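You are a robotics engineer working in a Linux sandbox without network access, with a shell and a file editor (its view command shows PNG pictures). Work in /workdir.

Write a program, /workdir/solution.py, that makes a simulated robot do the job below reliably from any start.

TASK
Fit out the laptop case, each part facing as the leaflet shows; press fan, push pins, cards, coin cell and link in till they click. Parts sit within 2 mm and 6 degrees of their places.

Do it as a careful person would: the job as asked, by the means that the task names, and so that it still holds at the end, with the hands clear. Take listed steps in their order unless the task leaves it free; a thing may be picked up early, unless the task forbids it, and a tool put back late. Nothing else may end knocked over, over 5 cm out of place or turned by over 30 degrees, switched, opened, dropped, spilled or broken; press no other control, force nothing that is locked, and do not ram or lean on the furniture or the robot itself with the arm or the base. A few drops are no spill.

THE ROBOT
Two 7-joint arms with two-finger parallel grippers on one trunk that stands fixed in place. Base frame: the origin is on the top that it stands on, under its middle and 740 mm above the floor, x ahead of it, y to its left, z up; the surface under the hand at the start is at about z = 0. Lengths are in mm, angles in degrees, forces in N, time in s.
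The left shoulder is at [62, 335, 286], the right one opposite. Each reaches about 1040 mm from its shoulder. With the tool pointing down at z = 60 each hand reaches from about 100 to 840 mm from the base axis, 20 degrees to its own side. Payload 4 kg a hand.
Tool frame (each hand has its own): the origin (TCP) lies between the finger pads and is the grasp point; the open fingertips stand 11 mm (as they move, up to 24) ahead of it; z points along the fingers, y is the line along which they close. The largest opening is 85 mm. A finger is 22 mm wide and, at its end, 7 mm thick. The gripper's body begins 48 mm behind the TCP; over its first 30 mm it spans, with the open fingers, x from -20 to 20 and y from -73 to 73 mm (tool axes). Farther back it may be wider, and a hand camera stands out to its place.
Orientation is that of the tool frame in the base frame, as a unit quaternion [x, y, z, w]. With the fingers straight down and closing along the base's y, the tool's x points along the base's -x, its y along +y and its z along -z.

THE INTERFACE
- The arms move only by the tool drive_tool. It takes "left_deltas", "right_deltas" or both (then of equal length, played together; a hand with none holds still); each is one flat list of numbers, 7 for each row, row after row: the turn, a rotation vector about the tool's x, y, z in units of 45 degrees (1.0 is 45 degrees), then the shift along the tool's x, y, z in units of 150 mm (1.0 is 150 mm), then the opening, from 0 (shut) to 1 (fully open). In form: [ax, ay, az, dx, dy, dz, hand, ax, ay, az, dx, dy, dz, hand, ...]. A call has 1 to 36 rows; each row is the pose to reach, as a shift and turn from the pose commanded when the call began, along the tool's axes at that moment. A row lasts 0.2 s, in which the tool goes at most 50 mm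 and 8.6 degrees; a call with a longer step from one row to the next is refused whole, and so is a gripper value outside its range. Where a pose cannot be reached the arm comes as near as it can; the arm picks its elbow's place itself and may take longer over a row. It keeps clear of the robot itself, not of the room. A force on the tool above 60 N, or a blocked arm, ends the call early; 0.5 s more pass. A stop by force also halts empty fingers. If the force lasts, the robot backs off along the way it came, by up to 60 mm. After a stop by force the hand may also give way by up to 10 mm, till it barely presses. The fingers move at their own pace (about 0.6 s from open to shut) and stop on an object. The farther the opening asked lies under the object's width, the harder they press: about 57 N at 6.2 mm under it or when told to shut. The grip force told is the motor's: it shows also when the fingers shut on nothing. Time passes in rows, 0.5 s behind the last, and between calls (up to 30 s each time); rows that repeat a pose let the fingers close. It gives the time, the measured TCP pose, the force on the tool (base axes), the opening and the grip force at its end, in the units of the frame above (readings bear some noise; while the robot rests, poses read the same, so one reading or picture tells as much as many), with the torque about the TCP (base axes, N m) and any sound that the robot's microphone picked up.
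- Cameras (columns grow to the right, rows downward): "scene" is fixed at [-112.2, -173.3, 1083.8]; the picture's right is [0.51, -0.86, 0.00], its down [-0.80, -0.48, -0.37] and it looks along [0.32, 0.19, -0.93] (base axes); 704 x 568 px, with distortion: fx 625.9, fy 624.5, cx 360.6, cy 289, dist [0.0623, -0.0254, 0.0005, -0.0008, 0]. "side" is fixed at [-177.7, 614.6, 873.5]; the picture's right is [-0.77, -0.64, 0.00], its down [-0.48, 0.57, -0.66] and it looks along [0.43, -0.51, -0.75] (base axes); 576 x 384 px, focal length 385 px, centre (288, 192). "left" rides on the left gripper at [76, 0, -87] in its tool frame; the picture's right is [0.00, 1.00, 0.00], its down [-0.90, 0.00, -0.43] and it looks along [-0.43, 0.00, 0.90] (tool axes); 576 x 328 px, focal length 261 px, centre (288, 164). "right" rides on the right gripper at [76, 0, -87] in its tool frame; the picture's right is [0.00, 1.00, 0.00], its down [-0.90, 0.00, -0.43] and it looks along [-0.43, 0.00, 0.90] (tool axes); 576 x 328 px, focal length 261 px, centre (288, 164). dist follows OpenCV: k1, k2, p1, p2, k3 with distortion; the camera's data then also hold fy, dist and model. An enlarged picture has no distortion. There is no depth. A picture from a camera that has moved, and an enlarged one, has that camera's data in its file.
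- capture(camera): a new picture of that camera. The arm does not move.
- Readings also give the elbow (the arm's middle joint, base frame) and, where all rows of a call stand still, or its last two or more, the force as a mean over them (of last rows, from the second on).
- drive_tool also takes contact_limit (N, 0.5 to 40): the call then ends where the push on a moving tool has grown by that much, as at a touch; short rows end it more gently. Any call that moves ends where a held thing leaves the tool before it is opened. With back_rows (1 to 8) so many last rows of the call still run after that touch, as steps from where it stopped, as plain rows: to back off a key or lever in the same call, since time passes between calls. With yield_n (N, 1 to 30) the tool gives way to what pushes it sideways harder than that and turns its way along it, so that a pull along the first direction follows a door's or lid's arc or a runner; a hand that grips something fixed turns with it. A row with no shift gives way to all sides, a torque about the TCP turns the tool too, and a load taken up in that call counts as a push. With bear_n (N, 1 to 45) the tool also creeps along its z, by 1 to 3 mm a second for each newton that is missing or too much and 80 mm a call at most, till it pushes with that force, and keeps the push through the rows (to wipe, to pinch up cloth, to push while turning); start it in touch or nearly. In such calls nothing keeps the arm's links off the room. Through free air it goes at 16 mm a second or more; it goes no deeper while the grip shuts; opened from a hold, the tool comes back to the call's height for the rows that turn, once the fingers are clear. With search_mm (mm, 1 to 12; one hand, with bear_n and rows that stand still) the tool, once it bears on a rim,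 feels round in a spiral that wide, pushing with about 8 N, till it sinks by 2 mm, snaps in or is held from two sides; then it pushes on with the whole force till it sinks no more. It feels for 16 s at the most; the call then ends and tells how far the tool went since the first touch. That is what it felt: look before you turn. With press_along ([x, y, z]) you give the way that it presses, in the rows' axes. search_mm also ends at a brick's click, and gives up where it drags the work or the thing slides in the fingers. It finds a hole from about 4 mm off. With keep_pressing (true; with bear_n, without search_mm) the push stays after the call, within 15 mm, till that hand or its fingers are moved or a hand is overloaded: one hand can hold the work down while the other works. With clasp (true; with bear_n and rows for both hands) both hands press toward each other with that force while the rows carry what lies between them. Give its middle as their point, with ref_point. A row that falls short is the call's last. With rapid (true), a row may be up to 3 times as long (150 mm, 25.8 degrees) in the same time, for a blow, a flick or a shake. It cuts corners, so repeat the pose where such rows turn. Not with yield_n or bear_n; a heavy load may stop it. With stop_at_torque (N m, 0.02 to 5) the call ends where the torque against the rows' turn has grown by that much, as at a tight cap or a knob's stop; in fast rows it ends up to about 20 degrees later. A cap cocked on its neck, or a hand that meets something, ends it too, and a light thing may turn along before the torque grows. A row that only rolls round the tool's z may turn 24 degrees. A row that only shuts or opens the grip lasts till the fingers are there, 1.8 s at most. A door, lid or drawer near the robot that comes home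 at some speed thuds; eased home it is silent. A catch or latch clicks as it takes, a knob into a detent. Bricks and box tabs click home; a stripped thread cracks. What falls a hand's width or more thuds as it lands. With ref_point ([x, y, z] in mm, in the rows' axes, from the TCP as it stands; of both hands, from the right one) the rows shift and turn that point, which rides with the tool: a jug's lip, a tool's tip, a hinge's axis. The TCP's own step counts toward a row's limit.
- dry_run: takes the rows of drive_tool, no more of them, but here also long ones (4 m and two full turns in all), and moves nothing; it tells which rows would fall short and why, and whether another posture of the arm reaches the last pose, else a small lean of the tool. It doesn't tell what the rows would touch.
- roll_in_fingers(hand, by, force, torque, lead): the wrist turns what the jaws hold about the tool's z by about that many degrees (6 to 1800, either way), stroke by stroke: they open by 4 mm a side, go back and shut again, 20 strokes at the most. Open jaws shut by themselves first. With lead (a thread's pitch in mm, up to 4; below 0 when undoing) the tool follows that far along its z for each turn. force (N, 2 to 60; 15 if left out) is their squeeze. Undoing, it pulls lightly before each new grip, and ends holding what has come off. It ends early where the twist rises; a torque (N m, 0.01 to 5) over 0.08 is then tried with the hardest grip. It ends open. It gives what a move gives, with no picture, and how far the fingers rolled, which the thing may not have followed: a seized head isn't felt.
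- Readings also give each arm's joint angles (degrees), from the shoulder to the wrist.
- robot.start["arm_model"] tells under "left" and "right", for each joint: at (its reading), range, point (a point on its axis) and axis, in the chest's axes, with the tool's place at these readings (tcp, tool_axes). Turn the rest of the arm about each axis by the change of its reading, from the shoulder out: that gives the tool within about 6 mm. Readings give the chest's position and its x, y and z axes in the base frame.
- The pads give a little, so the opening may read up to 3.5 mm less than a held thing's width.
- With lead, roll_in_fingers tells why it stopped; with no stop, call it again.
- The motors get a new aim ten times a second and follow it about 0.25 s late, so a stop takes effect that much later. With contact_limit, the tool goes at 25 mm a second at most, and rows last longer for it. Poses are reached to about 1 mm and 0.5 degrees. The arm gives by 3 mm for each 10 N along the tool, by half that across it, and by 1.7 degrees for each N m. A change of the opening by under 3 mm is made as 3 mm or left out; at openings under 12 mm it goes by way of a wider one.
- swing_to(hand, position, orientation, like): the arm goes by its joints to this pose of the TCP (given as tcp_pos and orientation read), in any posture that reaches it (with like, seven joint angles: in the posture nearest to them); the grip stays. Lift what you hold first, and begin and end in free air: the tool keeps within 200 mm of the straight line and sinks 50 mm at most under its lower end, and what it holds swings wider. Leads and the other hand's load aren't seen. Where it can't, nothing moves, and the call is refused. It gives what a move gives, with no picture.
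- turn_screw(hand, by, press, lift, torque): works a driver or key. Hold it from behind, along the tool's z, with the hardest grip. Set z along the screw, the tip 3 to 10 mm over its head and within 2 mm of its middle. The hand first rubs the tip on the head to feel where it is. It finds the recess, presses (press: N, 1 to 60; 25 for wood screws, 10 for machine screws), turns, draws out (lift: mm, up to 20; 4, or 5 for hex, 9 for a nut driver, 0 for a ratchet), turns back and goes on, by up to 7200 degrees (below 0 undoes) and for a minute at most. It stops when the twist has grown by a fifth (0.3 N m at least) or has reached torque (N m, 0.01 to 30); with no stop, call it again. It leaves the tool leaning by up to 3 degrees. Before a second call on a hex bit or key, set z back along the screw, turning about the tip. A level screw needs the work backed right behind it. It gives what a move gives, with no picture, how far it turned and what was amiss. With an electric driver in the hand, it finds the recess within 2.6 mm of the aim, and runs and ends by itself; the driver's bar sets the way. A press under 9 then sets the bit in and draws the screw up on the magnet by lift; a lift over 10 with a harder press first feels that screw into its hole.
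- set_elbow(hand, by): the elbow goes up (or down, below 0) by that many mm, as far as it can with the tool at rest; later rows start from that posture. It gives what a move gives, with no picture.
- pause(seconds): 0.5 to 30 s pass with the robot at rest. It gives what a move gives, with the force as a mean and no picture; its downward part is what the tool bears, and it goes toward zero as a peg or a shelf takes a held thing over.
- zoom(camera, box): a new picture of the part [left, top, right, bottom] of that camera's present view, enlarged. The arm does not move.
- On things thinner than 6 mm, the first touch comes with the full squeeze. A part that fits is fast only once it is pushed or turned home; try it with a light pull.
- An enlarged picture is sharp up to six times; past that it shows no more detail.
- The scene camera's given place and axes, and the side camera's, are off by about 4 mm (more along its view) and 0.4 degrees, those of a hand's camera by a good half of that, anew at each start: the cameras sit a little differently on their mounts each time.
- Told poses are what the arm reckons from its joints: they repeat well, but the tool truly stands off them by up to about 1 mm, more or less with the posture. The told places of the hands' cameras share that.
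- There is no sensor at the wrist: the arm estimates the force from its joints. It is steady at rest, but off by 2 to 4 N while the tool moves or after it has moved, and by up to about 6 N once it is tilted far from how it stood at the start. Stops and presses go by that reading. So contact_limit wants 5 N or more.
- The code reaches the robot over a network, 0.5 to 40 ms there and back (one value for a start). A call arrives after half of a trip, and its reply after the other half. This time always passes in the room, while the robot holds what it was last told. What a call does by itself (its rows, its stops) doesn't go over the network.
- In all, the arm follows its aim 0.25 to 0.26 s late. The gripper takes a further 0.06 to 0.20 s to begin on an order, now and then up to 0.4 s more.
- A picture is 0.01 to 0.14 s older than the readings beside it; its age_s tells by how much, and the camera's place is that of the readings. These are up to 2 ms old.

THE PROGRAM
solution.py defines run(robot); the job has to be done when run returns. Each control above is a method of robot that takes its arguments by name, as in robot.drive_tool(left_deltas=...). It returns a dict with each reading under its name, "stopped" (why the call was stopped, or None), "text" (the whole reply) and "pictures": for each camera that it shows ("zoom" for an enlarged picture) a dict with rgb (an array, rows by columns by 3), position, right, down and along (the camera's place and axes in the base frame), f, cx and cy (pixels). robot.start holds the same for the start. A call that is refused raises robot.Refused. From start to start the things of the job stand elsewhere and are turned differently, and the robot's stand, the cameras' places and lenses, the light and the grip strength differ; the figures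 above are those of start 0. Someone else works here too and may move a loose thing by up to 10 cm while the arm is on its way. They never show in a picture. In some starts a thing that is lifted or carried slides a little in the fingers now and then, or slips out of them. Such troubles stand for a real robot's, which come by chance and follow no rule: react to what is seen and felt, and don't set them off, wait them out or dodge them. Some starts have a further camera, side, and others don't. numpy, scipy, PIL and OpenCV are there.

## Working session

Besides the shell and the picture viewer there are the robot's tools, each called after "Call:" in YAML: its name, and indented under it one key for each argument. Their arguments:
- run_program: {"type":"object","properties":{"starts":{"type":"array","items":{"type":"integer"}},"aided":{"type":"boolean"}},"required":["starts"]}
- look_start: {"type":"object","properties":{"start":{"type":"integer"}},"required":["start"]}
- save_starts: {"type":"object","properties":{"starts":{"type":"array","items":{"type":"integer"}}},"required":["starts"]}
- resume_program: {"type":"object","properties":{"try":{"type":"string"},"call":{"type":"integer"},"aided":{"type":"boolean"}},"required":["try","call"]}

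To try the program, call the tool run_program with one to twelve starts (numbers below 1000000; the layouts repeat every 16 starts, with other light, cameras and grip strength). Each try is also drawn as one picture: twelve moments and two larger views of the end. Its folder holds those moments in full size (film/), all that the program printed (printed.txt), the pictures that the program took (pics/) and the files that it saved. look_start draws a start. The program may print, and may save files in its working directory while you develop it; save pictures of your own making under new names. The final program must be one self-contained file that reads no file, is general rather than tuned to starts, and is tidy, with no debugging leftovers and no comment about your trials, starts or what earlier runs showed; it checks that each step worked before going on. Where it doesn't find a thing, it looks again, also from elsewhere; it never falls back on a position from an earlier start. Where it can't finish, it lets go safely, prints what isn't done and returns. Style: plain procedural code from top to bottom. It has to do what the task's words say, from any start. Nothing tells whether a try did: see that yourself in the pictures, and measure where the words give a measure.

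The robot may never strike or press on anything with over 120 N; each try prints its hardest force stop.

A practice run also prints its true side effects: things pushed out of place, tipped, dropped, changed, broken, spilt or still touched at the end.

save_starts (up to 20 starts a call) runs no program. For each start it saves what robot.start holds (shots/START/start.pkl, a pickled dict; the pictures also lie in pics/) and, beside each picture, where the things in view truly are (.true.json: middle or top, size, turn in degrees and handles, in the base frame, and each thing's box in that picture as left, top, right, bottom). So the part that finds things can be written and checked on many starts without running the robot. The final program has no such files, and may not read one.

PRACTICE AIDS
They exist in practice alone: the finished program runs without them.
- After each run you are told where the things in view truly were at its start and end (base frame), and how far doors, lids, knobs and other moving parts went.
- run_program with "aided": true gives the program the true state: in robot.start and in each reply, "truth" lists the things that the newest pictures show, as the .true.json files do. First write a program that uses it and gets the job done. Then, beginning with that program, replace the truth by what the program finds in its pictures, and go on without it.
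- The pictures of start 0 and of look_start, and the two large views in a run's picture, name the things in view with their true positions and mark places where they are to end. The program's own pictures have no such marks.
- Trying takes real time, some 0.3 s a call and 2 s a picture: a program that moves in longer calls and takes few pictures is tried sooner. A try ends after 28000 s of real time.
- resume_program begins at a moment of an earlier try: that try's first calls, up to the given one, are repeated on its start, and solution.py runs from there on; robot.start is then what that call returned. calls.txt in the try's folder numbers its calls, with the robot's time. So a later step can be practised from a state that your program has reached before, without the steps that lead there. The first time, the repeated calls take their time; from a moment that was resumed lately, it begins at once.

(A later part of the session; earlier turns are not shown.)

```bash
cd /workdir; ls; wc -l src/*.py; cat src/a_head.py src/b_shapes.py
```

```text
dev
pics
runs
shots
solution.py
src
start0
  101 src/a_head.py
  202 src/b_shapes.py
  344 src/c_arm.py
  131 src/d_see.py
  237 src/e_find.py
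  272 src/f_plan.py
  272 src/g_look.py
  322 src/h_job.py
   76 src/i_run.py
 1957 total
"""Fits out the laptop case in the leaflet's order, guided by the hand cameras.

Every thing is a small model of convex bodies. Models are found in overview pictures, fitted to the edges
of close pictures, and then picked, set on their seats, pressed and checked one after the other.
Lengths are in mm and angles in degrees; poses are 4 x 4 matrices in the base frame.
"""
from itertools import islice, product

import cv2
import numpy as np
from numpy.linalg import inv, norm
from scipy.sparse.csgraph import dijkstra
from scipy.spatial import ConvexHull
from scipy.spatial.transform import Rotation

S = {}
SIDE = {'left': 1, 'right': -1}
OTHER = {'left': 'right', 'right': 'left'}


class Failed(Exception):
    """A step did not work; the caller looks again and tries anew."""


class Refusal(Failed):
    """The robot would not take an order."""


# ---------------------------------------------------------------- poses

def turn(axis, degrees=1.0):
    return cv2.Rodrigues(np.asarray(axis, float) * np.radians(degrees))[0]


def rotvec(R):
    return Rotation.from_matrix(R).as_rotvec(degrees=True)


def frame(R=np.eye(3), p=(0, 0, 0)):
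    T = np.eye(4)
    T[:3, :3], T[:3, 3] = R, p
    return T


def shift(x, y, z):
    return frame(p=(x, y, z))


def rx(a):
    return frame(turn((1, 0, 0), a))


def ry(a):
    return frame(turn((0, 1, 0), a))


def rz(a):
    return frame(turn((0, 0, 1), a))


def apply(T, P):
    return np.asarray(P, float) @ T[:3, :3].T + T[:3, 3]


def gap(A, B):
    """The shift and the turn that lead from pose A to pose B, in A's axes."""
    D = inv(A) @ B
    return np.r_[D[:3, 3], rotvec(D[:3, :3])]


def nudge(d):
    return frame(turn(d[3:]), d[:3])


def unit(v):
    return v / (norm(v, axis=-1, keepdims=True) + 1e-9)


def heading(v):
    return np.degrees(np.arctan2(v[1], v[0]))


def climb(z):
    """How steeply a unit vector with this z rises."""
    return np.degrees(np.arcsin(np.clip(z, -1, 1)))


def lean(T):
    """How far a pose's z is from upright."""
    return 90 - climb(T[2, 2])


def raised(T, by):
    return shift(0, 0, by) @ T


def pointing(yaw, tilt=0.0):
    """A tool that points down with its camera toward yaw; a tilt above 0 swings the fingers toward the camera."""
    return rz(yaw) @ ry(-tilt) @ rx(180)


# ---------------------------------------------------------------- models

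def solid(points, colour, crisp=True):
    """A convex body with its planes and edges. Only a crisp body shows edges inside its outline."""
    points = np.asarray(points, float)
    hull = ConvexHull(points)
    planes, face = np.unique(hull.equations.round(4) + 0.0, axis=0, return_inverse=True)
    edges = []
    for i, (corners, neighbours) in enumerate(zip(hull.simplices, hull.neighbors)):
        for k, j in enumerate(neighbours):
            if i < j and face[i] != face[j]:
                one, other = planes[face[i], :3], planes[face[j], :3]
                edges.append([*points[np.delete(corners, k)].ravel(), *one, *other, crisp and one @ other < 0.75])
    return dict(points=points, planes=planes, edges=np.array(edges), colour=colour)


def oblong(x, y, w, d):
    return np.array([(-w, -d), (w, -d), (w, d), (-w, d)]) / 2 + (x, y)


def circle(x, y, r, n=24):
    a = np.arange(n) * 2 * np.pi / n
    return np.c_[np.cos(a), np.sin(a)] * r * (1 + 3.3 / n ** 2) + (x, y)


def rounded(w, d, radii):
    """An oblong with its corners rounded, counterclockwise from the upper right one."""
    corners = []
    for k, (corner, r) in enumerate(zip(((1, 1), (-1, 1), (-1, -1), (1, -1)), radii)):
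        a = np.radians(90 * k + np.linspace(0, 90, 5))
        corners.append(np.multiply(corner, (w / 2 - r, d / 2 - r)) + r * np.c_[np.cos(a), np.sin(a)])
    return np.vstack(corners)


def level(outline, z):
    return np.c_[outline, np.full(len(outline), z)]


def prism(outline, z0, z1, colour):
    return solid(np.r_[level(outline, z0), level(outline, z1)], colour)


def level_rings(rings, n):
    return np.vstack([level(circle(0, 0, r, n), z) for r, z in rings])


def lathed(x, y, rings, colour, n=24):
    return solid(level_rings(rings, n) + (x, y, 0), colour, False)


def box(x, y, w, d, z0, z1, colour, bevel=0.0):
    if not bevel:
        return prism(oblong(x, y, w, d), z0, z1, colour)
    b = 2 * bevel
    rings = [(w - b, d - b, z) for z in (z0, z1)]
    rings += [(w - u, d - v, z) for u, v in ((0, b), (b, 0)) for z in (z0 + bevel, z1 - bevel)]
    return solid(np.vstack([level(oblong(x, y, u, v), z) for u, v, z in rings]), colour, False)


def mark(outline, z, colour):
    """A print, or the rim of a hole, on a level face."""
    points, up = level(outline, z), np.tile((0, 0, 1, 0, 0, 1, 1), (len(outline), 1))
    return dict(prism(outline, z - 0.2, z + 0.01, colour), edges=np.c_[points, np.roll(points, 1, 0), up])


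def lug(x, y, facing, length, z0, z1, colour):
    """A chamfered guide whose inner face is at (x, y) and looks along the given angle."""
    side = [(0, z0), (-2, z0), (-2, z1), (-1.2, z1), (0, z1 - 1.6)]
    points = [(u, v, z) for u, z in side for v in (-length / 2, length / 2)]
    return solid(apply(shift(x, y, 0) @ rz(facing), points), colour)


def corner_lugs(x, y, w, d, play, inset, length, z0, z1, colour):
    lugs = []
    for u in (-1, 1):
        for v in (-1, 1):
            lugs.append(lug(x + u * (w / 2 + play), y + v * (d / 2 - inset), 90 + 90 * u, length, z0, z1, colour))
            lugs.append(lug(x + u * (w / 2 - inset), y + v * (d / 2 + play), -90 * v, length, z0, z1, colour))
    return lugs


def peg(x, y, top):
    return lathed(x, y, ((1.6, FLOOR), (1.6, top - 2), (0.6, top)), 'dark', 12)


def model(solids):
    joined = {key: np.vstack([s[key] for s in solids]) for key in ('points', 'planes', 'edges')}
    return dict(joined, solids=solids, first=np.cumsum([0] + [len(s['planes']) for s in solids[:-1]]))


FLOOR, BOARD = 11.0, 13.5


def case_solids():
    """The case in its jig: x to the right and y upward as in the leaflet, z from the bench."""
    s = [box(0, 0.7, 347, 238.6, 0, 8, 'orange'), box(0, 1, 316, 210, 8, FLOOR, 'grey'), box(0, 36, 176, 126, FLOOR, BOARD, 'dark')]
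    for y in (75, 29):
        s += [mark(oblong(18, y, 65.8, 27.8), 15.3, 'dark'), box(18, y + 17.25, 55.7, 3.5, BOARD, 15.8, 'white')]
        s += corner_lugs(18, y, 68, 30, 0.25, 3, 5.1, BOARD, 18.1, 'white')
    s += [mark(oblong(8, -11, 77.8, 19.8), 15.3, 'dark'), box(50.45, -11, 4, 10, BOARD, 15.8, 'white')]
    s += corner_lugs(8, -11, 80, 22, 0.25, 3, 5.1, BOARD, 18.1, 'white')
    s += [prism(circle(-62, -5, 9.5), BOARD, 15.5, 'white')]
    s += [box(-58, 61, 23.9, 23.9, BOARD, 16.85, 'green'), mark(oblong(-58, 61, 12.1, 10.1), 16.95, 'metal')]
    s += [box(81.5, 9, 12, 12, 14.7, 16.5, 'white'), lug(73.7, 9, 0, 8.1, 14.7, 19.3, 'white')]
    s += [box(125, y, 39.7, d, FLOOR, 12.7, 'grey') for y, d in ((65, 7.7), (25, 19.6), (-7, 7.7))]
    s += [peg(110, y, 19.1) for y in (65, -7)]
    s += corner_lugs(-124.05, 19, 52, 52, 0.4, 4.5, 8, FLOOR, 16, 'grey')
    s += corner_lugs(0, -65, 84, 40, 0.35, 3.5, 6, FLOOR, 13.45, 'grey')
    for u in (-1, 1):
        s += [prism(circle(-58, 61 + 23 * u, 5.05), BOARD, 17, 'yellow'), mark(circle(-58, 61 + 23 * u, 2.3), 17, 'dark')]
        s += [lug(-58, 61 + 30.35 * u, -90 * u, 10.1, BOARD, 20.05, 'white')]
        s += [lug(79.5, 9 + 7.3 * u, -90 * u, 6.1, 14.7, 19.3, 'white'), lug(-140.05, 61 + 8.5 * u, -90 * u, 8, FLOOR, 16, 'grey')]
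        s += [peg(u * x, y, 18.7) for x, y in ((135, 88.5), (109, 88.5), (134, -37), (134, -93))]
        s += [box(72 * u, -65, 11.7, 39.7, FLOOR, 14.3, 'grey'), lug(98.5 * u, -81, 90 + 90 * u, 14, FLOOR, 19, 'grey')]
        s += [box(158 * u, 1, 4, 208, 8, 20, 'dark', 0.6), box(0, 0.85 + 105.35 * u, 320.2, 4, 8, 20, 'dark', 0.6)]
        for v in (-1, 1):
            s += [lug(-62 + 7.25 * u, -5 + 7.25 * v, heading((-u, -v)), 5, BOARD, 17.8, 'white')]
            s += [lug(-58 + 16.35 * u, 61 + 25 * v, 90 + 90 * u, 6.1, BOARD, 20.05, 'white')]
            s += [lug(84 * u, -65 + 27.5 * v, -90 * v, 14, FLOOR, 19, 'grey')]
            s += [box(165 * u, 0.8 + 94.2 * v, 6.55, 26.1, 8, 15.05, 'white'), box(146.5 * u, 0.8 + 113.2 * v, 26.1, 6.55, 8, 15.05, 'white')]
    return s


def port_solids():
    s = [box(0, 0, 44, 84, 0, 1.6, 'green'), box(-7, 11.2, 19.9, 27.9, 1.6, 3.7, 'dark'), box(-7, 28.5, 10, 3.5, 1.6, 4.1, 'white')]
    s += corner_lugs(-7, 11.2, 22, 30, 0.3, 3, 5.1, 1.6, 6.55, 'white')
    s += [box(-14.5, -20, 12, 12, 1.6, 3.8, 'white'), lug(-6.7, -20, 180, 8.1, 1.6, 6.6, 'white')]
    s += [lug(-12.5, -20 + 7.3 * v, -90 * v, 6.1, 1.6, 6.6, 'white') for v in (-1, 1)]
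    s += [box(16.2, y, 11.9, 13.8, 1.6, 7.4, 'metal') for y in (-26.4, 0, 26.4)]
    return s + [mark(circle(-15, y, 2.05), 1.6, 'hole') for y in (-36, 36)]


SHAPES = {name: model(solids) for name, solids in dict(
    case=case_solids(),
    port=port_solids(),
    leaflet=[solid(apply(rx(59.3), box(0, 149, 424, 298, -2, 0, 'white')['points']), 'white', False)],
    stand=[lathed(0, 0, ((44, 0), (44, 70)), 'dark', 12), box(-25, 0, 190, 54, 70, 95, 'dark')]
    + [lathed(55, y, ((44, 0), (44, 280)), 'white', 12) for y in (-330, 330)],
    speaker=[box(0, 0, 21.9, 44, 0, 8.9, 'black', 1.2), mark(oblong(0, 0, 14.1, 28.1), 9.1, 'metal'),
             mark(oblong(0, 0, 8, 20), 9.12, 'black')]
    + [s for y in (-28, 28) for s in (prism(circle(0, y, 6.2), 0, 4, 'blue'), mark(circle(0, y, 2), 4, 'hole'))],
    hinge=[box(0, 3.5, 39.6, 17.8, 0, 2, 'metal', 0.3), box(0, 1.2, 13.9, 13.1, 2, 8.6, 'metal'),
           solid([(x, y, z) for x in (-19.9, 19.9) for y, z in circle(9.85, 5, 3.5)], 'dark')]
    + [mark(circle(x, 0, 2.35), 2, 'hole') for x in (-13, 13)],
    touchpad=[box(0, 0, 84, 40, 0, 1.6, 'blue'), box(0, 0, 6, 24, 1.6, 3.4, 'white')]
    + [box(x, 0, 14.1, 14.1, 1.6, 2.9, 'dark') for x in (-18, 18)],
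    fan=[prism(rounded(52, 52, (1, 1, 5, 5)), 0, 8.8, 'black'), mark(oblong(0, 23.45, 50, 5), 9, 'yellow'),
         mark(circle(0, -2.05, 7.85), 9.1, 'metal')],
    sink=[box(0, 0, 31.6, 59.8, 0, 2, 'metal', 0.3), mark(oblong(0, 0, 26.1, 26.1), 2.1, 'orange'),
          box(-40.1, 0, 104.1, 10, 2.4, 5.7, 'orange', 0.8), box(-66, 0, 51.7, 15.8, -5.9, 2.4, 'orange')]
    + [mark(circle(0, y, 2.8), 2, 'hole') for y in (-23, 23)],
    pin=[solid(apply(ry(90), level_rings(((5.5, 0), (5.5, 7.2), (4.7, 8)), 24)), 'metal'),
         solid(apply(ry(90), level_rings(((2, 0), (2, -4.2), (1, -5.6)), 16)), 'metal', False)],
    memory=[box(0, 0, 68, 30, 0, 1.6, 'green'), mark(oblong(-0.2, 13.35, 65.3, 3.2), 1.6, 'yellow')]
    + [box(x, -1.95, 12, 16, 1.6, 4.1, 'dark') for x in (-24, -8, 8, 24)],
    coin=[lathed(0, 0, ((9.6, 0), (9.9, 0.3), (9.9, 2.9), (9.6, 3.2)), 'metal', 32),
          mark(oblong(0, 0, 8, 1.7), 3.2, 'dark'), mark(oblong(0, 0, 1.7, 8), 3.2, 'dark')],
    storage=[box(0, 0, 80.1, 22, 0, 1.6, 'red'), mark(oblong(38.2, 0.2, 3.5, 19.2), 1.6, 'yellow'),
             box(20, 0, 14, 14, 1.6, 3.9, 'dark'), box(-13.55, 0, 38.1, 15.1, 1.6, 4.1, 'white')],
    link=[box(0, 0, 44, 13.9, 0, 3.3, 'orange')] + [box(x, 0, 12, 11.9, 3.3, 5.6, 'black') for x in (-14.5, 14.5)],
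    radio=[box(0, 0, 22.1, 30, 0, 1.6, 'blue'), mark(oblong(-0.2, 13.35, 19.3, 3.2), 1.6, 'yellow'),
           box(0, -2.85, 19, 21, 1.6, 4.1, 'metal')],
    battery=[box(0, 0, 195.9, 53.6, 0, 6, 'black', 0.6), box(107, 17.4, 5.6, 9.7, 1.4, 5, 'white'),
             mark(oblong(64.1, 18.4, 60, 15.9), 6.3, 'black')]
    + [mark(oblong(x, -7.3, 87.6, 38.4), 6, 'metal') for x in (-51.05, 51.05)]).items()}


def tip_z(width):
    """How far the fingertips stand ahead of the TCP at this opening."""
    return np.sqrt(57.49 ** 2 - (width / 2 - 5.7) ** 2) - 33.0


def finger_solids(width):
    """In the tool's frame: the two layers of each finger's pad, and last the two links that carry them."""
    outline = rounded(22, 37.5, (6, 6, 0.5, 0.5)) + (0, tip_z(width) - 18.75)
    layers = [(s * (width / 2 + a), s * (width / 2 + b)) for a, b in ((0, 1.55), (1.55, 6.6)) for s in (-1, 1)]
    pads = [solid([(x, y, z) for x, z in outline for y in ys], 'dark') for ys in layers]
    return pads + [box(0, s * (width / 2 + 15), 30, 34, -70, tip_z(width) - 33, 'dark') for s in (-1, 1)]


def crossings(shape, points, eye):
    """For each point and each body: where the line from the point (0) to the eye (1) enters and leaves it."""
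    planes = shape['planes'].astype(np.float32)
    at_point = np.float32(points) @ planes[:, :3].T + planes[:, 3] + 0.06
    slope = np.float32(eye - points) @ planes[:, :3].T
    t = -at_point / np.where(np.abs(slope) < 1e-6, 1e-6, slope)
    enter = np.maximum.reduceat(np.where(slope < -1e-6, t, 0), shape['first'], axis=1).clip(0)
    leave = np.minimum.reduceat(np.where(slope < -1e-6, 1, t), shape['first'], axis=1)
    return enter, leave


def hidden(shape, T, points, eye):
    enter, leave = crossings(shape, apply(inv(T), points), apply(inv(T), eye))
    return (enter < leave).any(1)


def distances(shape, T, points):
    """How far each point is from a shape at the least; below 0 inside it."""
    beyond = apply(inv(T), points) @ shape['planes'][:, :3].T + shape['planes'][:, 3]
    return np.maximum.reduceat(beyond, shape['first'], axis=1).min(1)
```

```bash
cd /workdir; cat src/c_arm.py src/d_see.py
```

```text
# ---------------------------------------------------------------- the arms

CAMERA = frame(np.array([[0, -0.9029, -0.4299], [1, 0, 0], [0, -0.4299, 0.9029]]), (76.0, 0.0, -87.0))
HAND_BALLS = np.array([(0, -50, -58, 24), (0, 0, -62, 22), (0, 50, -58, 24), (0, -25, -100, 34), (0, 25, -100, 34), (-20, 0, -110, 35),
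                       (0, 0, -130, 42), (0, 0, -180, 46), (84, 0, -98, 34), (58, -25, -168, 30), (58, 25, -168, 30)], float)
STAND_BALLS = np.array([(0, 0, 10, 52), (0, 0, 50, 45), (45, 0, 85, 36), (0, 0, 90, 38), (-50, 0, 85, 40), (-95, 0, 85, 40)]
                       + [(-0.28 * z + 22, 0, z, 30) for z in range(130, 900, 45)]
                       + [(55, y, z, 58) for y in (-330, 330) for z in range(10, 320, 50)], float)
CLUTTER = 31.0
NOTHING = np.zeros((0, 3))


def act(name, **arguments):
    try:
        S['now'] = {**S['now'], **getattr(S['robot'], name)(**arguments)}
    except S['robot'].Refused as refusal:
        raise Refusal(f'{name} was refused: {refusal}')
    S['clicked'] |= any(line.startswith('heard') and ('snap' in line or 'click' in line) for line in S['now']['text'].split('\n'))
    return S['now']


def tool(hand):
    """The tool's pose, brought in line with the place that the hand's camera told last."""
    return frame(Rotation.from_quat(S['now'][hand + '_orientation']).as_matrix(), S['now'][hand + '_tcp_pos'] + S['bias'][hand])


def force(hand):
    return np.array(S['now'][hand + '_contact_force'], float)


def joints(hand):
    return np.array(S['now'][hand + '_joint angles'], float)


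def opening(hand):
    return S['now'][hand + '_opening']


def shoulder(hand):
    return np.array([60.0, 330.0 * SIDE[hand], 286.0])


def forward(hand, q):
    """The tool's pose, and each joint's place and axis, at these joint angles."""
    arm = S['arm'][hand]
    R, p, points, axes = np.eye(3), S['chest'], [], []
    for at, point, axis, angle in zip(arm['at'], arm['point'], arm['axis'], q):
        points.append(R @ point + p)
        axes.append(R @ axis)
        R = R @ turn(axis, angle - at)
        p = points[-1] - R @ point
    return frame(R @ arm['tool_axes'].T, R @ arm['tcp'] + p), np.array(points), np.array(axes)


def posture(hand, T):
    """Joint angles for a pose with the elbow up, or None where it is out of reach or near a joint's end."""
    wrist = apply(T, (0, 0, -310)) - shoulder(hand)
    if not 248 < norm(wrist) < 715:
        return None
    bend = np.degrees(np.arccos((norm(wrist) ** 2 - 421 ** 2 - 314 ** 2) / (2 * 421 * 314)))
    rise = 90 - climb(unit(wrist)[2]) - climb(314 * np.sin(np.radians(bend)) / norm(wrist))
    q = np.array([-SIDE[hand] * heading(wrist), rise, 0, bend, 0, 0, 0])
    at, _, axes = forward(hand, q)
    basis = np.c_[np.cross(axes[5], axes[4]), axes[5], axes[4]]
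    q[4:] = Rotation.from_matrix(basis.T @ T[:3, :3] @ at[:3, :3].T @ basis).as_euler('ZYZ', degrees=True)
    if abs(q[4]) > 90:
        q[4:] = q[4] + 180, -q[5], q[6] + 180
    for _ in range(8):
        at, points, axes = forward(hand, q)
        miss = np.r_[(T[:3, 3] - at[:3, 3]) / 300, cv2.Rodrigues(T[:3, :3] @ at[:3, :3].T)[0].ravel()]
        if np.abs(miss).max() < 5e-3:
            q, limits = (q + 180) % 360 - 180, S['arm'][hand]['range']
            return q if min((q - limits[:, 0]).min(), (limits[:, 1] - q).min()) > 1.5 and abs(q[6]) < 168 else None
        J = np.c_[np.cross(axes, at[:3, 3] - points) / 300, axes].T * (1, 1, 0.1, 1, 1, 1, 1)
        q = q + np.degrees(J.T @ np.linalg.solve(J @ J.T + 1e-3 * np.eye(6), miss)) * (1, 1, 0.1, 1, 1, 1, 1)
    return None


def hand_balls(T, width=30.0, load=NOTHING):
    """Balls (x, y, z, radius) that hold the hand's body, then the fingers, then the corners of what they hold."""
    fingers = [(x, y * (width / 2 + 3), z, 5) for x in (-7, 7) for y in (-1, 1) for z in (tip_z(width) - 5, -10)]
    local = np.r_[HAND_BALLS, fingers, level(load, 0)]
    return np.c_[apply(T, local[:, :3]), local[:, 3]]


def arm_balls(hand, q, width=30.0, load=NOTHING):
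    """Balls that hold the arm from above the shoulder, and then those of the hand."""
    T, points, _ = forward(hand, q)
    links = np.r_[np.linspace(points[1], points[3], 7)[4:], np.linspace(points[3], points[5], 6)[1:],
                  np.linspace(points[5], points[6], 4)[1:3]]
    return np.r_[level(links, 50), hand_balls(T, width, load)]


def bottom(balls):
    return (balls[:, 2] - balls[:, 3]).min()


def room_for(hand, balls):
    """The least room between these balls and the walls, the leaflet, the robot's stand and the parked arm."""
    P, r = balls[:, :3], balls[:, 3]
    other_base = [(55, -330 * SIDE[hand], z, 70 + 20 * (z > 200)) for z in range(10, 320, 50)]
    fixed = np.r_[STAND_BALLS + (0, 0, 0, 6), other_base, S['parked'][OTHER[hand]] + (0, 0, 0, 25)]
    room = [(norm(P[:, None] - fixed[:, :3], axis=2) - fixed[:, 3]).min(1),
            S['bench'][1, 0] - P[:, 0], P[:, 1] - S['bench'][0, 1] + 30, S['bench'][1, 1] + 30 - P[:, 1]]
    if S['leaflet'] is not None:
        x, y, z = apply(inv(S['leaflet']), P).T
        room.append(np.max([np.abs(x) - 212, -y, 0.51 * z - 0.86 * y, z - 258], axis=0) - 4)
    return (np.min(room, axis=0) - r).min()


def reachable(hand, poses, width=30.0, load=NOTHING, room=0.0):
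    """Whether the arm has room at all these poses and takes them in one and the same way."""
    postures = []
    for T in poses:
        q = posture(hand, T)
        if q is None or any(hand == other and norm(gap(T, U)[:3]) < 70 and norm(gap(T, U)[3:]) < 35 for other, U in S['barred']):
            return False
        balls = arm_balls(hand, q, width, load)
        if room_for(hand, balls) < room or bottom(balls[:len(balls) - len(load) - 8]) < 14:
            return False
        postures.append(q)
    return np.ptp(postures, axis=0).max() < 75


def drive(hand, poses, grip=None, **options):
    """Plays poses as rows of one call; grip is the opening to ask for, in mm. Tells why it was stopped, if it was."""
    S['grip'][hand] = S['grip'][hand] if grip is None else float(np.clip(grip / 85, 0, 1))
    steps = [gap(aim(hand), pose).round(4) for pose in poses]
    rows = [float(v) for d in steps for v in (*(d[3:] / 45), *(d[:3] / 150), S['grip'][hand])]
    act('drive_tool', **{hand + '_deltas': rows}, **options)
    note_aim(hand, poses[-1])
    return S['now']['stopped']


def aim(hand):
    """The pose that the hand was last told to take; rows count from it."""
    return shift(*S['bias'][hand]) @ S['aim'][hand]


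def note_aim(hand, T):
    given_up = S['now']['stopped'] or 'now the measured' in S['now']['text']
    S['aim'][hand] = shift(*-S['bias'][hand]) @ (tool(hand) if given_up else T)


def trim_aim(hand):
    """A hand in free air stands near its aim, so the reading corrects what the aim is thought to be."""
    d = gap(aim(hand), tool(hand))
    S['aim'][hand] = S['aim'][hand] @ nudge(d * (1 if norm(d[:3]) > 1.2 else 0.4))


def move(hand, T, grip=None, step=30.0, **options):
    """Goes straight to a pose."""
    A = aim(hand)
    d = gap(A, T)
    n = int(np.clip(max(norm(d[:3]) / step, norm(d[3:]) / 6) + 1, 1, 35))
    return drive(hand, [A @ nudge(d * min(k / n, 1)) for k in range(1, n + 2)], grip, **options)


def set_fingers(hand, width):
    """Opens or shuts the fingers; a stop by force halts them, so they are then told once more."""
    if drive(hand, [aim(hand)] * 4, width):
        drive(hand, [aim(hand)] * 4, width)


def holding(hand):
    return S['now'][hand + '_gripper_force'] > 4 and opening(hand) > 3


def sweep(one, other):
    """The largest turn of a joint between two postures; the last joint counts less."""
    return (np.abs(other - one) * (1, 1, 1, 1, 1, 1, 0.4)).max(-1)


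def swing(hand, T, q):
    """Goes by the joints, in stretches short enough to be taken as they are."""
    stretches = np.linspace(joints(hand), q, int(sweep(joints(hand), q) / 50) + 2)
    for before, like in zip(stretches, stretches[1:]):
        if sweep(joints(hand), before) > 8:
            raise Refusal('the arm took another posture')
        pose = T if sweep(like, q) < 0.01 else forward(hand, like)[0]
        act('swing_to', hand=hand, position=(pose[:3, 3] - S['bias'][hand]).tolist(), like=like.tolist(),
            orientation=Rotation.from_matrix(pose[:3, :3]).as_quat().tolist())
        note_aim(hand, pose)
        if S['now']['stopped']:
            raise Failed('stopped on the way')


def glide(hand, q):
    """Follows the way of a swing row by row, for where the robot finds no way of its own. Tells whether the arm kept up."""
    poses = [forward(hand, like)[0] for like in np.linspace(joints(hand), q, int(sweep(joints(hand), q)) + 2)[1:]]
    for k in range(0, len(poses), 24):
        rows = poses[k:k + 24]
        if drive(hand, rows):
            raise Failed('stopped on the way')
        if norm(gap(tool(hand), rows[-1])) > 8:
            return False
    return True


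def lifted(hand, T, load):
    """A pose raised until the hand and its load pass over all that lies on the bench."""
    return raised(T, max(CLUTTER + 4 - bottom(hand_balls(T, opening(hand), load)), 0))


def folded(hand, angle):
    """A pose high above the arm's base, from which the arm can turn any way."""
    return shift(*shoulder(hand)) @ rz(angle) @ shift(190, 0, 170) @ pointing(0)


def stations(hand, end, load):
    """Poses through which a way to a pose may lead: at places between, turned in ways between, low and high."""
    start, middle = tool(hand), shoulder(hand) * (1, 1, 0)
    A, B = start[:3, 3], end[:3, 3]
    turns = [forward(hand, q)[0] for q in np.linspace(joints(hand), posture(hand, end), 4)]
    turns += [pointing(heading(T[:, 1]) + 90) for T in (start, end)]
    places = [*np.linspace(A, B, 4), middle + (230, -130 * SIDE[hand], 0), middle + (200, -270 * SIDE[hand], 0)]
    places += [middle + 250 * unit((P - middle) * (1, 1, 0)) for P in (A, B)]
    drawn_in = [folded(hand, heading(P - middle)) for P in (A, B)] + [raised(T, up) for T in (start, end) for up in (45, 150)]
    return drawn_in + [raised(lifted(hand, frame(T[:3, :3], place * (1, 1, 0)), load), up)
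                       for T, place, up in product(turns, places, (0, 15, 90, 260))]


def toll(hand, one, other, load, pinched=0.0):
    """What a swing costs: its time, and more where there is little room or a load is carried high.
    pinched is the lack of room that is put up with, since the arm has it already."""
    postures = np.linspace(one, other, int(sweep(one, other) / 3) + 3)[1:]
    room, highs = 25, []
    for q in np.r_[postures[len(postures) // 2:], postures[:len(postures) // 2]]:
        balls = arm_balls(hand, q, opening(hand), load)
        room = min(room, room_for(hand, balls))
        if room < -pinched or bottom(balls) < CLUTTER:
            return np.inf
        highs.append(bottom(balls[-len(load):]) - CLUTTER if len(load) else 0)
    return (1.5 + sweep(one, other) / 25) * (1 + np.mean(highs) / 20) + (25 - room) / 5


def route(hand, end, load, refused):
    """A cheap clear way to a pose as a list of (pose, joint angles), or None.
    Swings are tried only as they come up; the longer that takes, the more the tried ones are preferred."""
    stops = [(None, joints(hand)), (end, posture(hand, end))]
    if stops[1][1] is None:
        return None
    if not refused and toll(hand, stops[0][1], stops[1][1], load) < 4.5 + sweep(stops[0][1], stops[1][1]) / 20:
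        return stops[1:]
    for T in stations(hand, end, load):
        q = posture(hand, T)
        if q is not None and min(sweep(q, other) for _, other in stops) > 1.5 and toll(hand, q, q, load) < np.inf:
            stops.append((T, q))
    Q = np.array([q for _, q in stops])
    high = np.array([bottom(arm_balls(hand, q, 30, load)[-len(load):]) - CLUTTER if len(load) else 0 for q in Q]).clip(0)
    costs = (1.5 + sweep(Q[:, None], Q) / 25) * (1 + (high[:, None] + high) / 40)
    for one, other in refused:
        costs[np.ix_(sweep(Q, one) < 12, sweep(Q, other) < 12)] = np.inf
    known = np.zeros(costs.shape, bool)
    pinched = max(1 - room_for(hand, arm_balls(hand, Q[0], opening(hand), load)), 0)
    while known.sum() < 2500:
        doubt = np.where(known, 1, 1 + (known.sum() / 500) ** 2)
        before, way = dijkstra(costs * doubt, indices=0, return_predecessors=True)[1], [1]
        while way[0] > 0:
            way.insert(0, before[way[0]])
        if way[0] < 0:
            return None
        if known[way[:-1], way[1:]].all():
            return [stops[k] for k in way[1:]]
        for i, j in zip(way, way[1:]):
            if not known[i, j]:
                costs[i, j], known[i, j] = toll(hand, Q[i], Q[j], load, pinched * (i == 0)), True
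    return None


def cross(hand, end, load):
    """Takes the arm over the bench to a pose. Tells whether there was a way."""
    refused = []
    while len(refused) < 4:
        way = route(hand, end, load, refused)
        if way is None:
            break
        try:
            for pose, q in way:
                swing(hand, pose, q)
                if sweep(joints(hand), q) > 8 and pose is not way[-1][0]:
                    raise Refusal('the arm took another posture')
            return True
        except Refusal:
            refused.append((joints(hand), q))
    way = route(hand, end, load, []) if refused else None
    return way is not None and all(glide(hand, q) for _, q in way)


def travel(hand, T, load=NOTHING):
    """Goes to a pose: up, across and down, with the other arm parked. A pose that it cannot come to is barred."""
    if not S['idle'][OTHER[hand]]:
        park(OTHER[hand])
    S['idle'][hand] = False
    start = lifted(hand, aim(hand), load)
    if start[2, 3] > aim(hand)[2, 3] + 1 and move(hand, start, step=12):
        raise Failed('stopped on the way up')
    there = cross(hand, lifted(hand, T, load), load)
    if there and norm(gap(aim(hand), T)) > 1 and move(hand, T, step=12):
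        raise Failed('stopped on the way down')
    if not there or norm(gap(tool(hand), T)) > 6:
        S['barred'].append((hand, T))
        raise Failed('there is no clear way')


def parking(hand):
    """The folded pose that is turned as far outward as the walls allow."""
    for angle in (90, 70, 50, 30, 10, -10):
        T = folded(hand, SIDE[hand] * angle)
        P = arm_balls(hand, posture(hand, T))
        if (SIDE[hand] * (P[:, 1] - S['bench'][int(hand == 'left'), 1]) + P[:, 3]).max() < 0:
            break
    return T


def park(hand):
    other, S['idle'][OTHER[hand]] = S['idle'][OTHER[hand]], True
    try:
        travel(hand, parking(hand))
    finally:
        S['idle'][OTHER[hand]] = other
    S['idle'][hand] = True


def set_bench(corners):
    """Notes the bench's least and greatest x and y, and where the arms then park."""
    S['bench'] = np.array(corners, float)
    S['parked'] = {hand: arm_balls(hand, posture(hand, parking(hand))) for hand in SIDE}
    S['idle'] = {hand: norm(gap(tool(hand), parking(hand))) < 10 for hand in SIDE}


def wake(robot):
    arms = {hand: {key: np.array(value, float) for key, value in robot.start['arm_model'][hand].items()} for hand in SIDE}
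    for arm in arms.values():
        arm['axis'] = unit(arm['axis'])
    S.clear()
    S.update(robot=robot, now=robot.start, arm=arms, chest=np.array(robot.start['chest position'], float), leaflet=None,
             case=None, grip=dict.fromkeys(SIDE, 1.0), fix=dict.fromkeys(SIDE, np.eye(4)), bias=dict.fromkeys(SIDE, np.zeros(3)),
             white={}, views=[], things=[], doubted=[], barred=[], missed=[], placed={}, load=None, clicked=False,
             latched=set(), random=np.random.default_rng(0))
    S['aim'] = {hand: tool(hand) for hand in SIDE}
    set_bench([(-100, -430), (650, 430)])


# ---------------------------------------------------------------- pictures and fitting

def project(view, P):
    c = (P - view['T'][:3, 3]) @ view['T'][:3, :3]
    return c[..., :2] / np.maximum(c[..., 2:], 1) * view['f'] + view['c']


def inside(view, uv, margin=3):
    return ((uv > margin) & (uv < np.array(view['rgb'].shape[1::-1]) - 1 - margin)).all(-1)


def sample(image, uv):
    uv = np.float32(uv)
    return cv2.remap(image, uv[..., 0], uv[..., 1], cv2.INTER_LINEAR, borderMode=cv2.BORDER_REPLICATE)


def in_case():
    """The case and what has been put in: (shape, pose in the case's frame)."""
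    return [(SHAPES['case'], np.eye(4))] + [(SHAPES[STEPS[k][0]], T) for k, T in S['placed'].items()]


def scenery():
    """What is known to stand about and may hide things: (shape, pose)."""
    leaflet = [] if S['leaflet'] is None else [(SHAPES['leaflet'], S['leaflet'])]
    return leaflet + ([] if S['case'] is None else [(shape, S['case'] @ T) for shape, T in in_case()])


def make_view(hand, picture):
    camera = frame(Rotation.from_matrix(np.c_[picture['right'], picture['down'], picture['along']]).as_matrix(), picture['position'])
    at, rgb = camera @ inv(CAMERA), cv2.GaussianBlur(np.float32(picture['rgb']), (0, 0), 0.8)
    S['bias'][hand] = at[:3, 3] - S['now'][hand + '_tcp_pos']
    trim_aim(hand)
    return dict(T=camera @ S['fix'][hand], f=picture['f'], c=np.array([picture['cx'], picture['cy']]) - 0.5, hand=hand, tool=at,
                rgb=rgb, changed=np.ones(rgb.shape[:2], np.float32), grain=max(0.75 * np.median(np.abs(rgb[::3, 2:] - rgb[::3, :-2])), 0.3),
                blockers=[(model(finger_solids(opening(hand))), at)] + scenery())


def zoom(hand, middle, half_width):
    half = np.clip(half_width, 48, 288) * np.array([1, 164 / 288])
    middle = np.clip(middle, half, (576, 328) - half)
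    box_ = [float(v) for v in (*(middle - half), *(middle + half))]
    return make_view(hand, act('zoom', camera=hand, box=box_)['pictures']['zoom'])


def look(hand, points, margin=8.0):
    """The most enlarged picture that holds these points, with a margin in mm."""
    camera = dict(T=tool(hand) @ CAMERA @ S['fix'][hand], f=261.4, c=np.array([288, 164]))
    uv = np.clip(project(camera, points), 0, (576, 328))
    half = np.ptp(uv, axis=0) / 2 + margin * camera['f'] / norm(points.mean(0) - camera['T'][:3, 3])
    return zoom(hand, (uv.min(0) + uv.max(0)) / 2, max(half[0], half[1] * 288 / 164))


def edge_points(shape, eye, spacing):
    """Points on those edges of a shape that show toward the eye, and the edges' directions, in the shape's frame."""
    e = shape['edges']
    to_eye = eye - e[:, :3]
    one, other = (e[:, 6:9] * to_eye).sum(1) > 0, (e[:, 9:12] * to_eye).sum(1) > 0
    shown = np.flatnonzero((one != other) | (one & other & (e[:, 12] > 0)))
    along = e[shown, 3:6] - e[shown, :3]
    length = norm(np.cross(along, unit(to_eye[shown])), axis=1) + 1e-9
    ends = np.cumsum(length)
    at = np.arange(spacing / 2, ends[-1], spacing)
    k = np.searchsorted(ends, at)
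    return e[shown[k], 3:6] - along[k] * ((ends[k] - at) / length[k])[:, None], unit(along[k])


def seen_points(shape, T, view, most=900):
    eye = view['T'][:3, 3]
    spacing = 4 * max(norm(apply(T, shape['points'].mean(0)) - eye), 100) / view['f']
    points, along = edge_points(shape, apply(inv(T), eye), spacing)
    keep = np.flatnonzero(inside(view, project(view, apply(T, points)), 6))
    keep = keep[np.linspace(0, len(keep) - 1, min(len(keep), most)).astype(int)]
    for other, pose in [(shape, T)] + [b for b in view['blockers'] if b[0] is not shape]:
        keep = keep[~hidden(other, pose, apply(T, points[keep]), eye)] if len(keep) else keep
    return points[keep], along[keep]


def find_edges(view, P, along, reach):
    """Looks across each projected edge for the likeliest step in colour: normals, offsets in pixels and weights."""
    uv = project(view, P)
    tangent = unit(project(view, P + 0.1 * along) - uv)
    normal = tangent[:, ::-1] * (1, -1)
    t = np.arange(-np.ceil(2.5 * reach) - 2, np.ceil(2.5 * reach) + 2.1, 0.5)
    across = uv[:, None] + t[:, None] * normal[:, None]
    profile = sum(sample(view['rgb'], across + side * tangent[:, None]) for side in (-2, 0, 2)) / 3
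    step = norm(profile[:, 4:] - profile[:, :-4], axis=2) / 3.46
    mid, t = step[:, 1:-1], t[3:-3]
    strength = mid ** 2 / (mid ** 2 + (3 * view['grain'] + 0.5) ** 2) * (mid / (mid + 10)) ** 0.3
    strength *= (mid >= step[:, :-2]) & (mid > step[:, 2:])
    k, rows = (strength * np.exp(-0.5 * (t / reach) ** 2)).argmax(1), np.arange(len(P))
    a, b, c = step[rows, k], step[rows, k + 1], step[rows, k + 2]
    offset = t[k] + 0.25 * np.clip((c - a) / np.maximum(2 * b - a - c, 1e-6), -1, 1)
    return normal, offset, strength[rows, k] * inside(view, uv)


def pixel_rates(view, P, normal):
    """How far each point's picture moves along its normal for a shift of the point by 1 mm along x, y and z."""
    R = view['T'][:3, :3]
    c = (P - view['T'][:3, 3]) @ R
    return (np.c_[normal, -(normal * c[:, :2]).sum(1) / c[:, 2]] * view['f'] / c[:, 2:]) @ R.T


def fit(shape, T, views, spread, reach=1.5, prior=None):
    """Refines a shape's pose until its edges lie on the pictures' edges.

    spread: how far it may stray from the prior (3 shifts, 3 turns); reach: the first search width in mm.
    Gives the pose and the share of its edges that each picture bears out."""
    prior = T if prior is None else prior
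    stiffness = 1 / np.asarray(spread, float) ** 2
    for n, width in enumerate(np.r_[reach, reach, np.geomspace(reach, 0.15, 6), 0.15]):
        if n % 3 == 0:
            samples = [seen_points(shape, T, view) for view in views]
        H, g, shares = np.diag(stiffness), stiffness * gap(T, prior), []
        for view, (points, along) in zip(views, samples):
            if len(points) < 12:
                shares.append(0.0)
                continue
            P = apply(T, points)
            scale = view['f'] / norm(P.mean(0) - view['T'][:3, 3])
            pixels = max(width * scale, 1.0)
            normal, offset, weight = find_edges(view, P, along @ T[:3, :3].T, pixels)
            shares.append(float(np.mean(np.minimum(weight / 0.5, 1) * (np.abs(offset) < max(1.0, 0.3 * scale)))))
            rate = pixel_rates(view, P, normal) @ T[:3, :3]
            J = np.c_[rate, np.radians(np.cross(points, rate))]
            weight = weight / (1 + (offset / pixels) ** 2) ** 2
            weight = weight * min(1.0, 20 / (weight.sum() + 1e-9)) / max(0.7, 0.2 * scale) ** 2
            H, g = H + J.T @ (J * weight[:, None]), g + J.T @ (weight * offset)
        T = T @ nudge(np.linalg.solve(H, g))
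    return T, np.array(shares)
```

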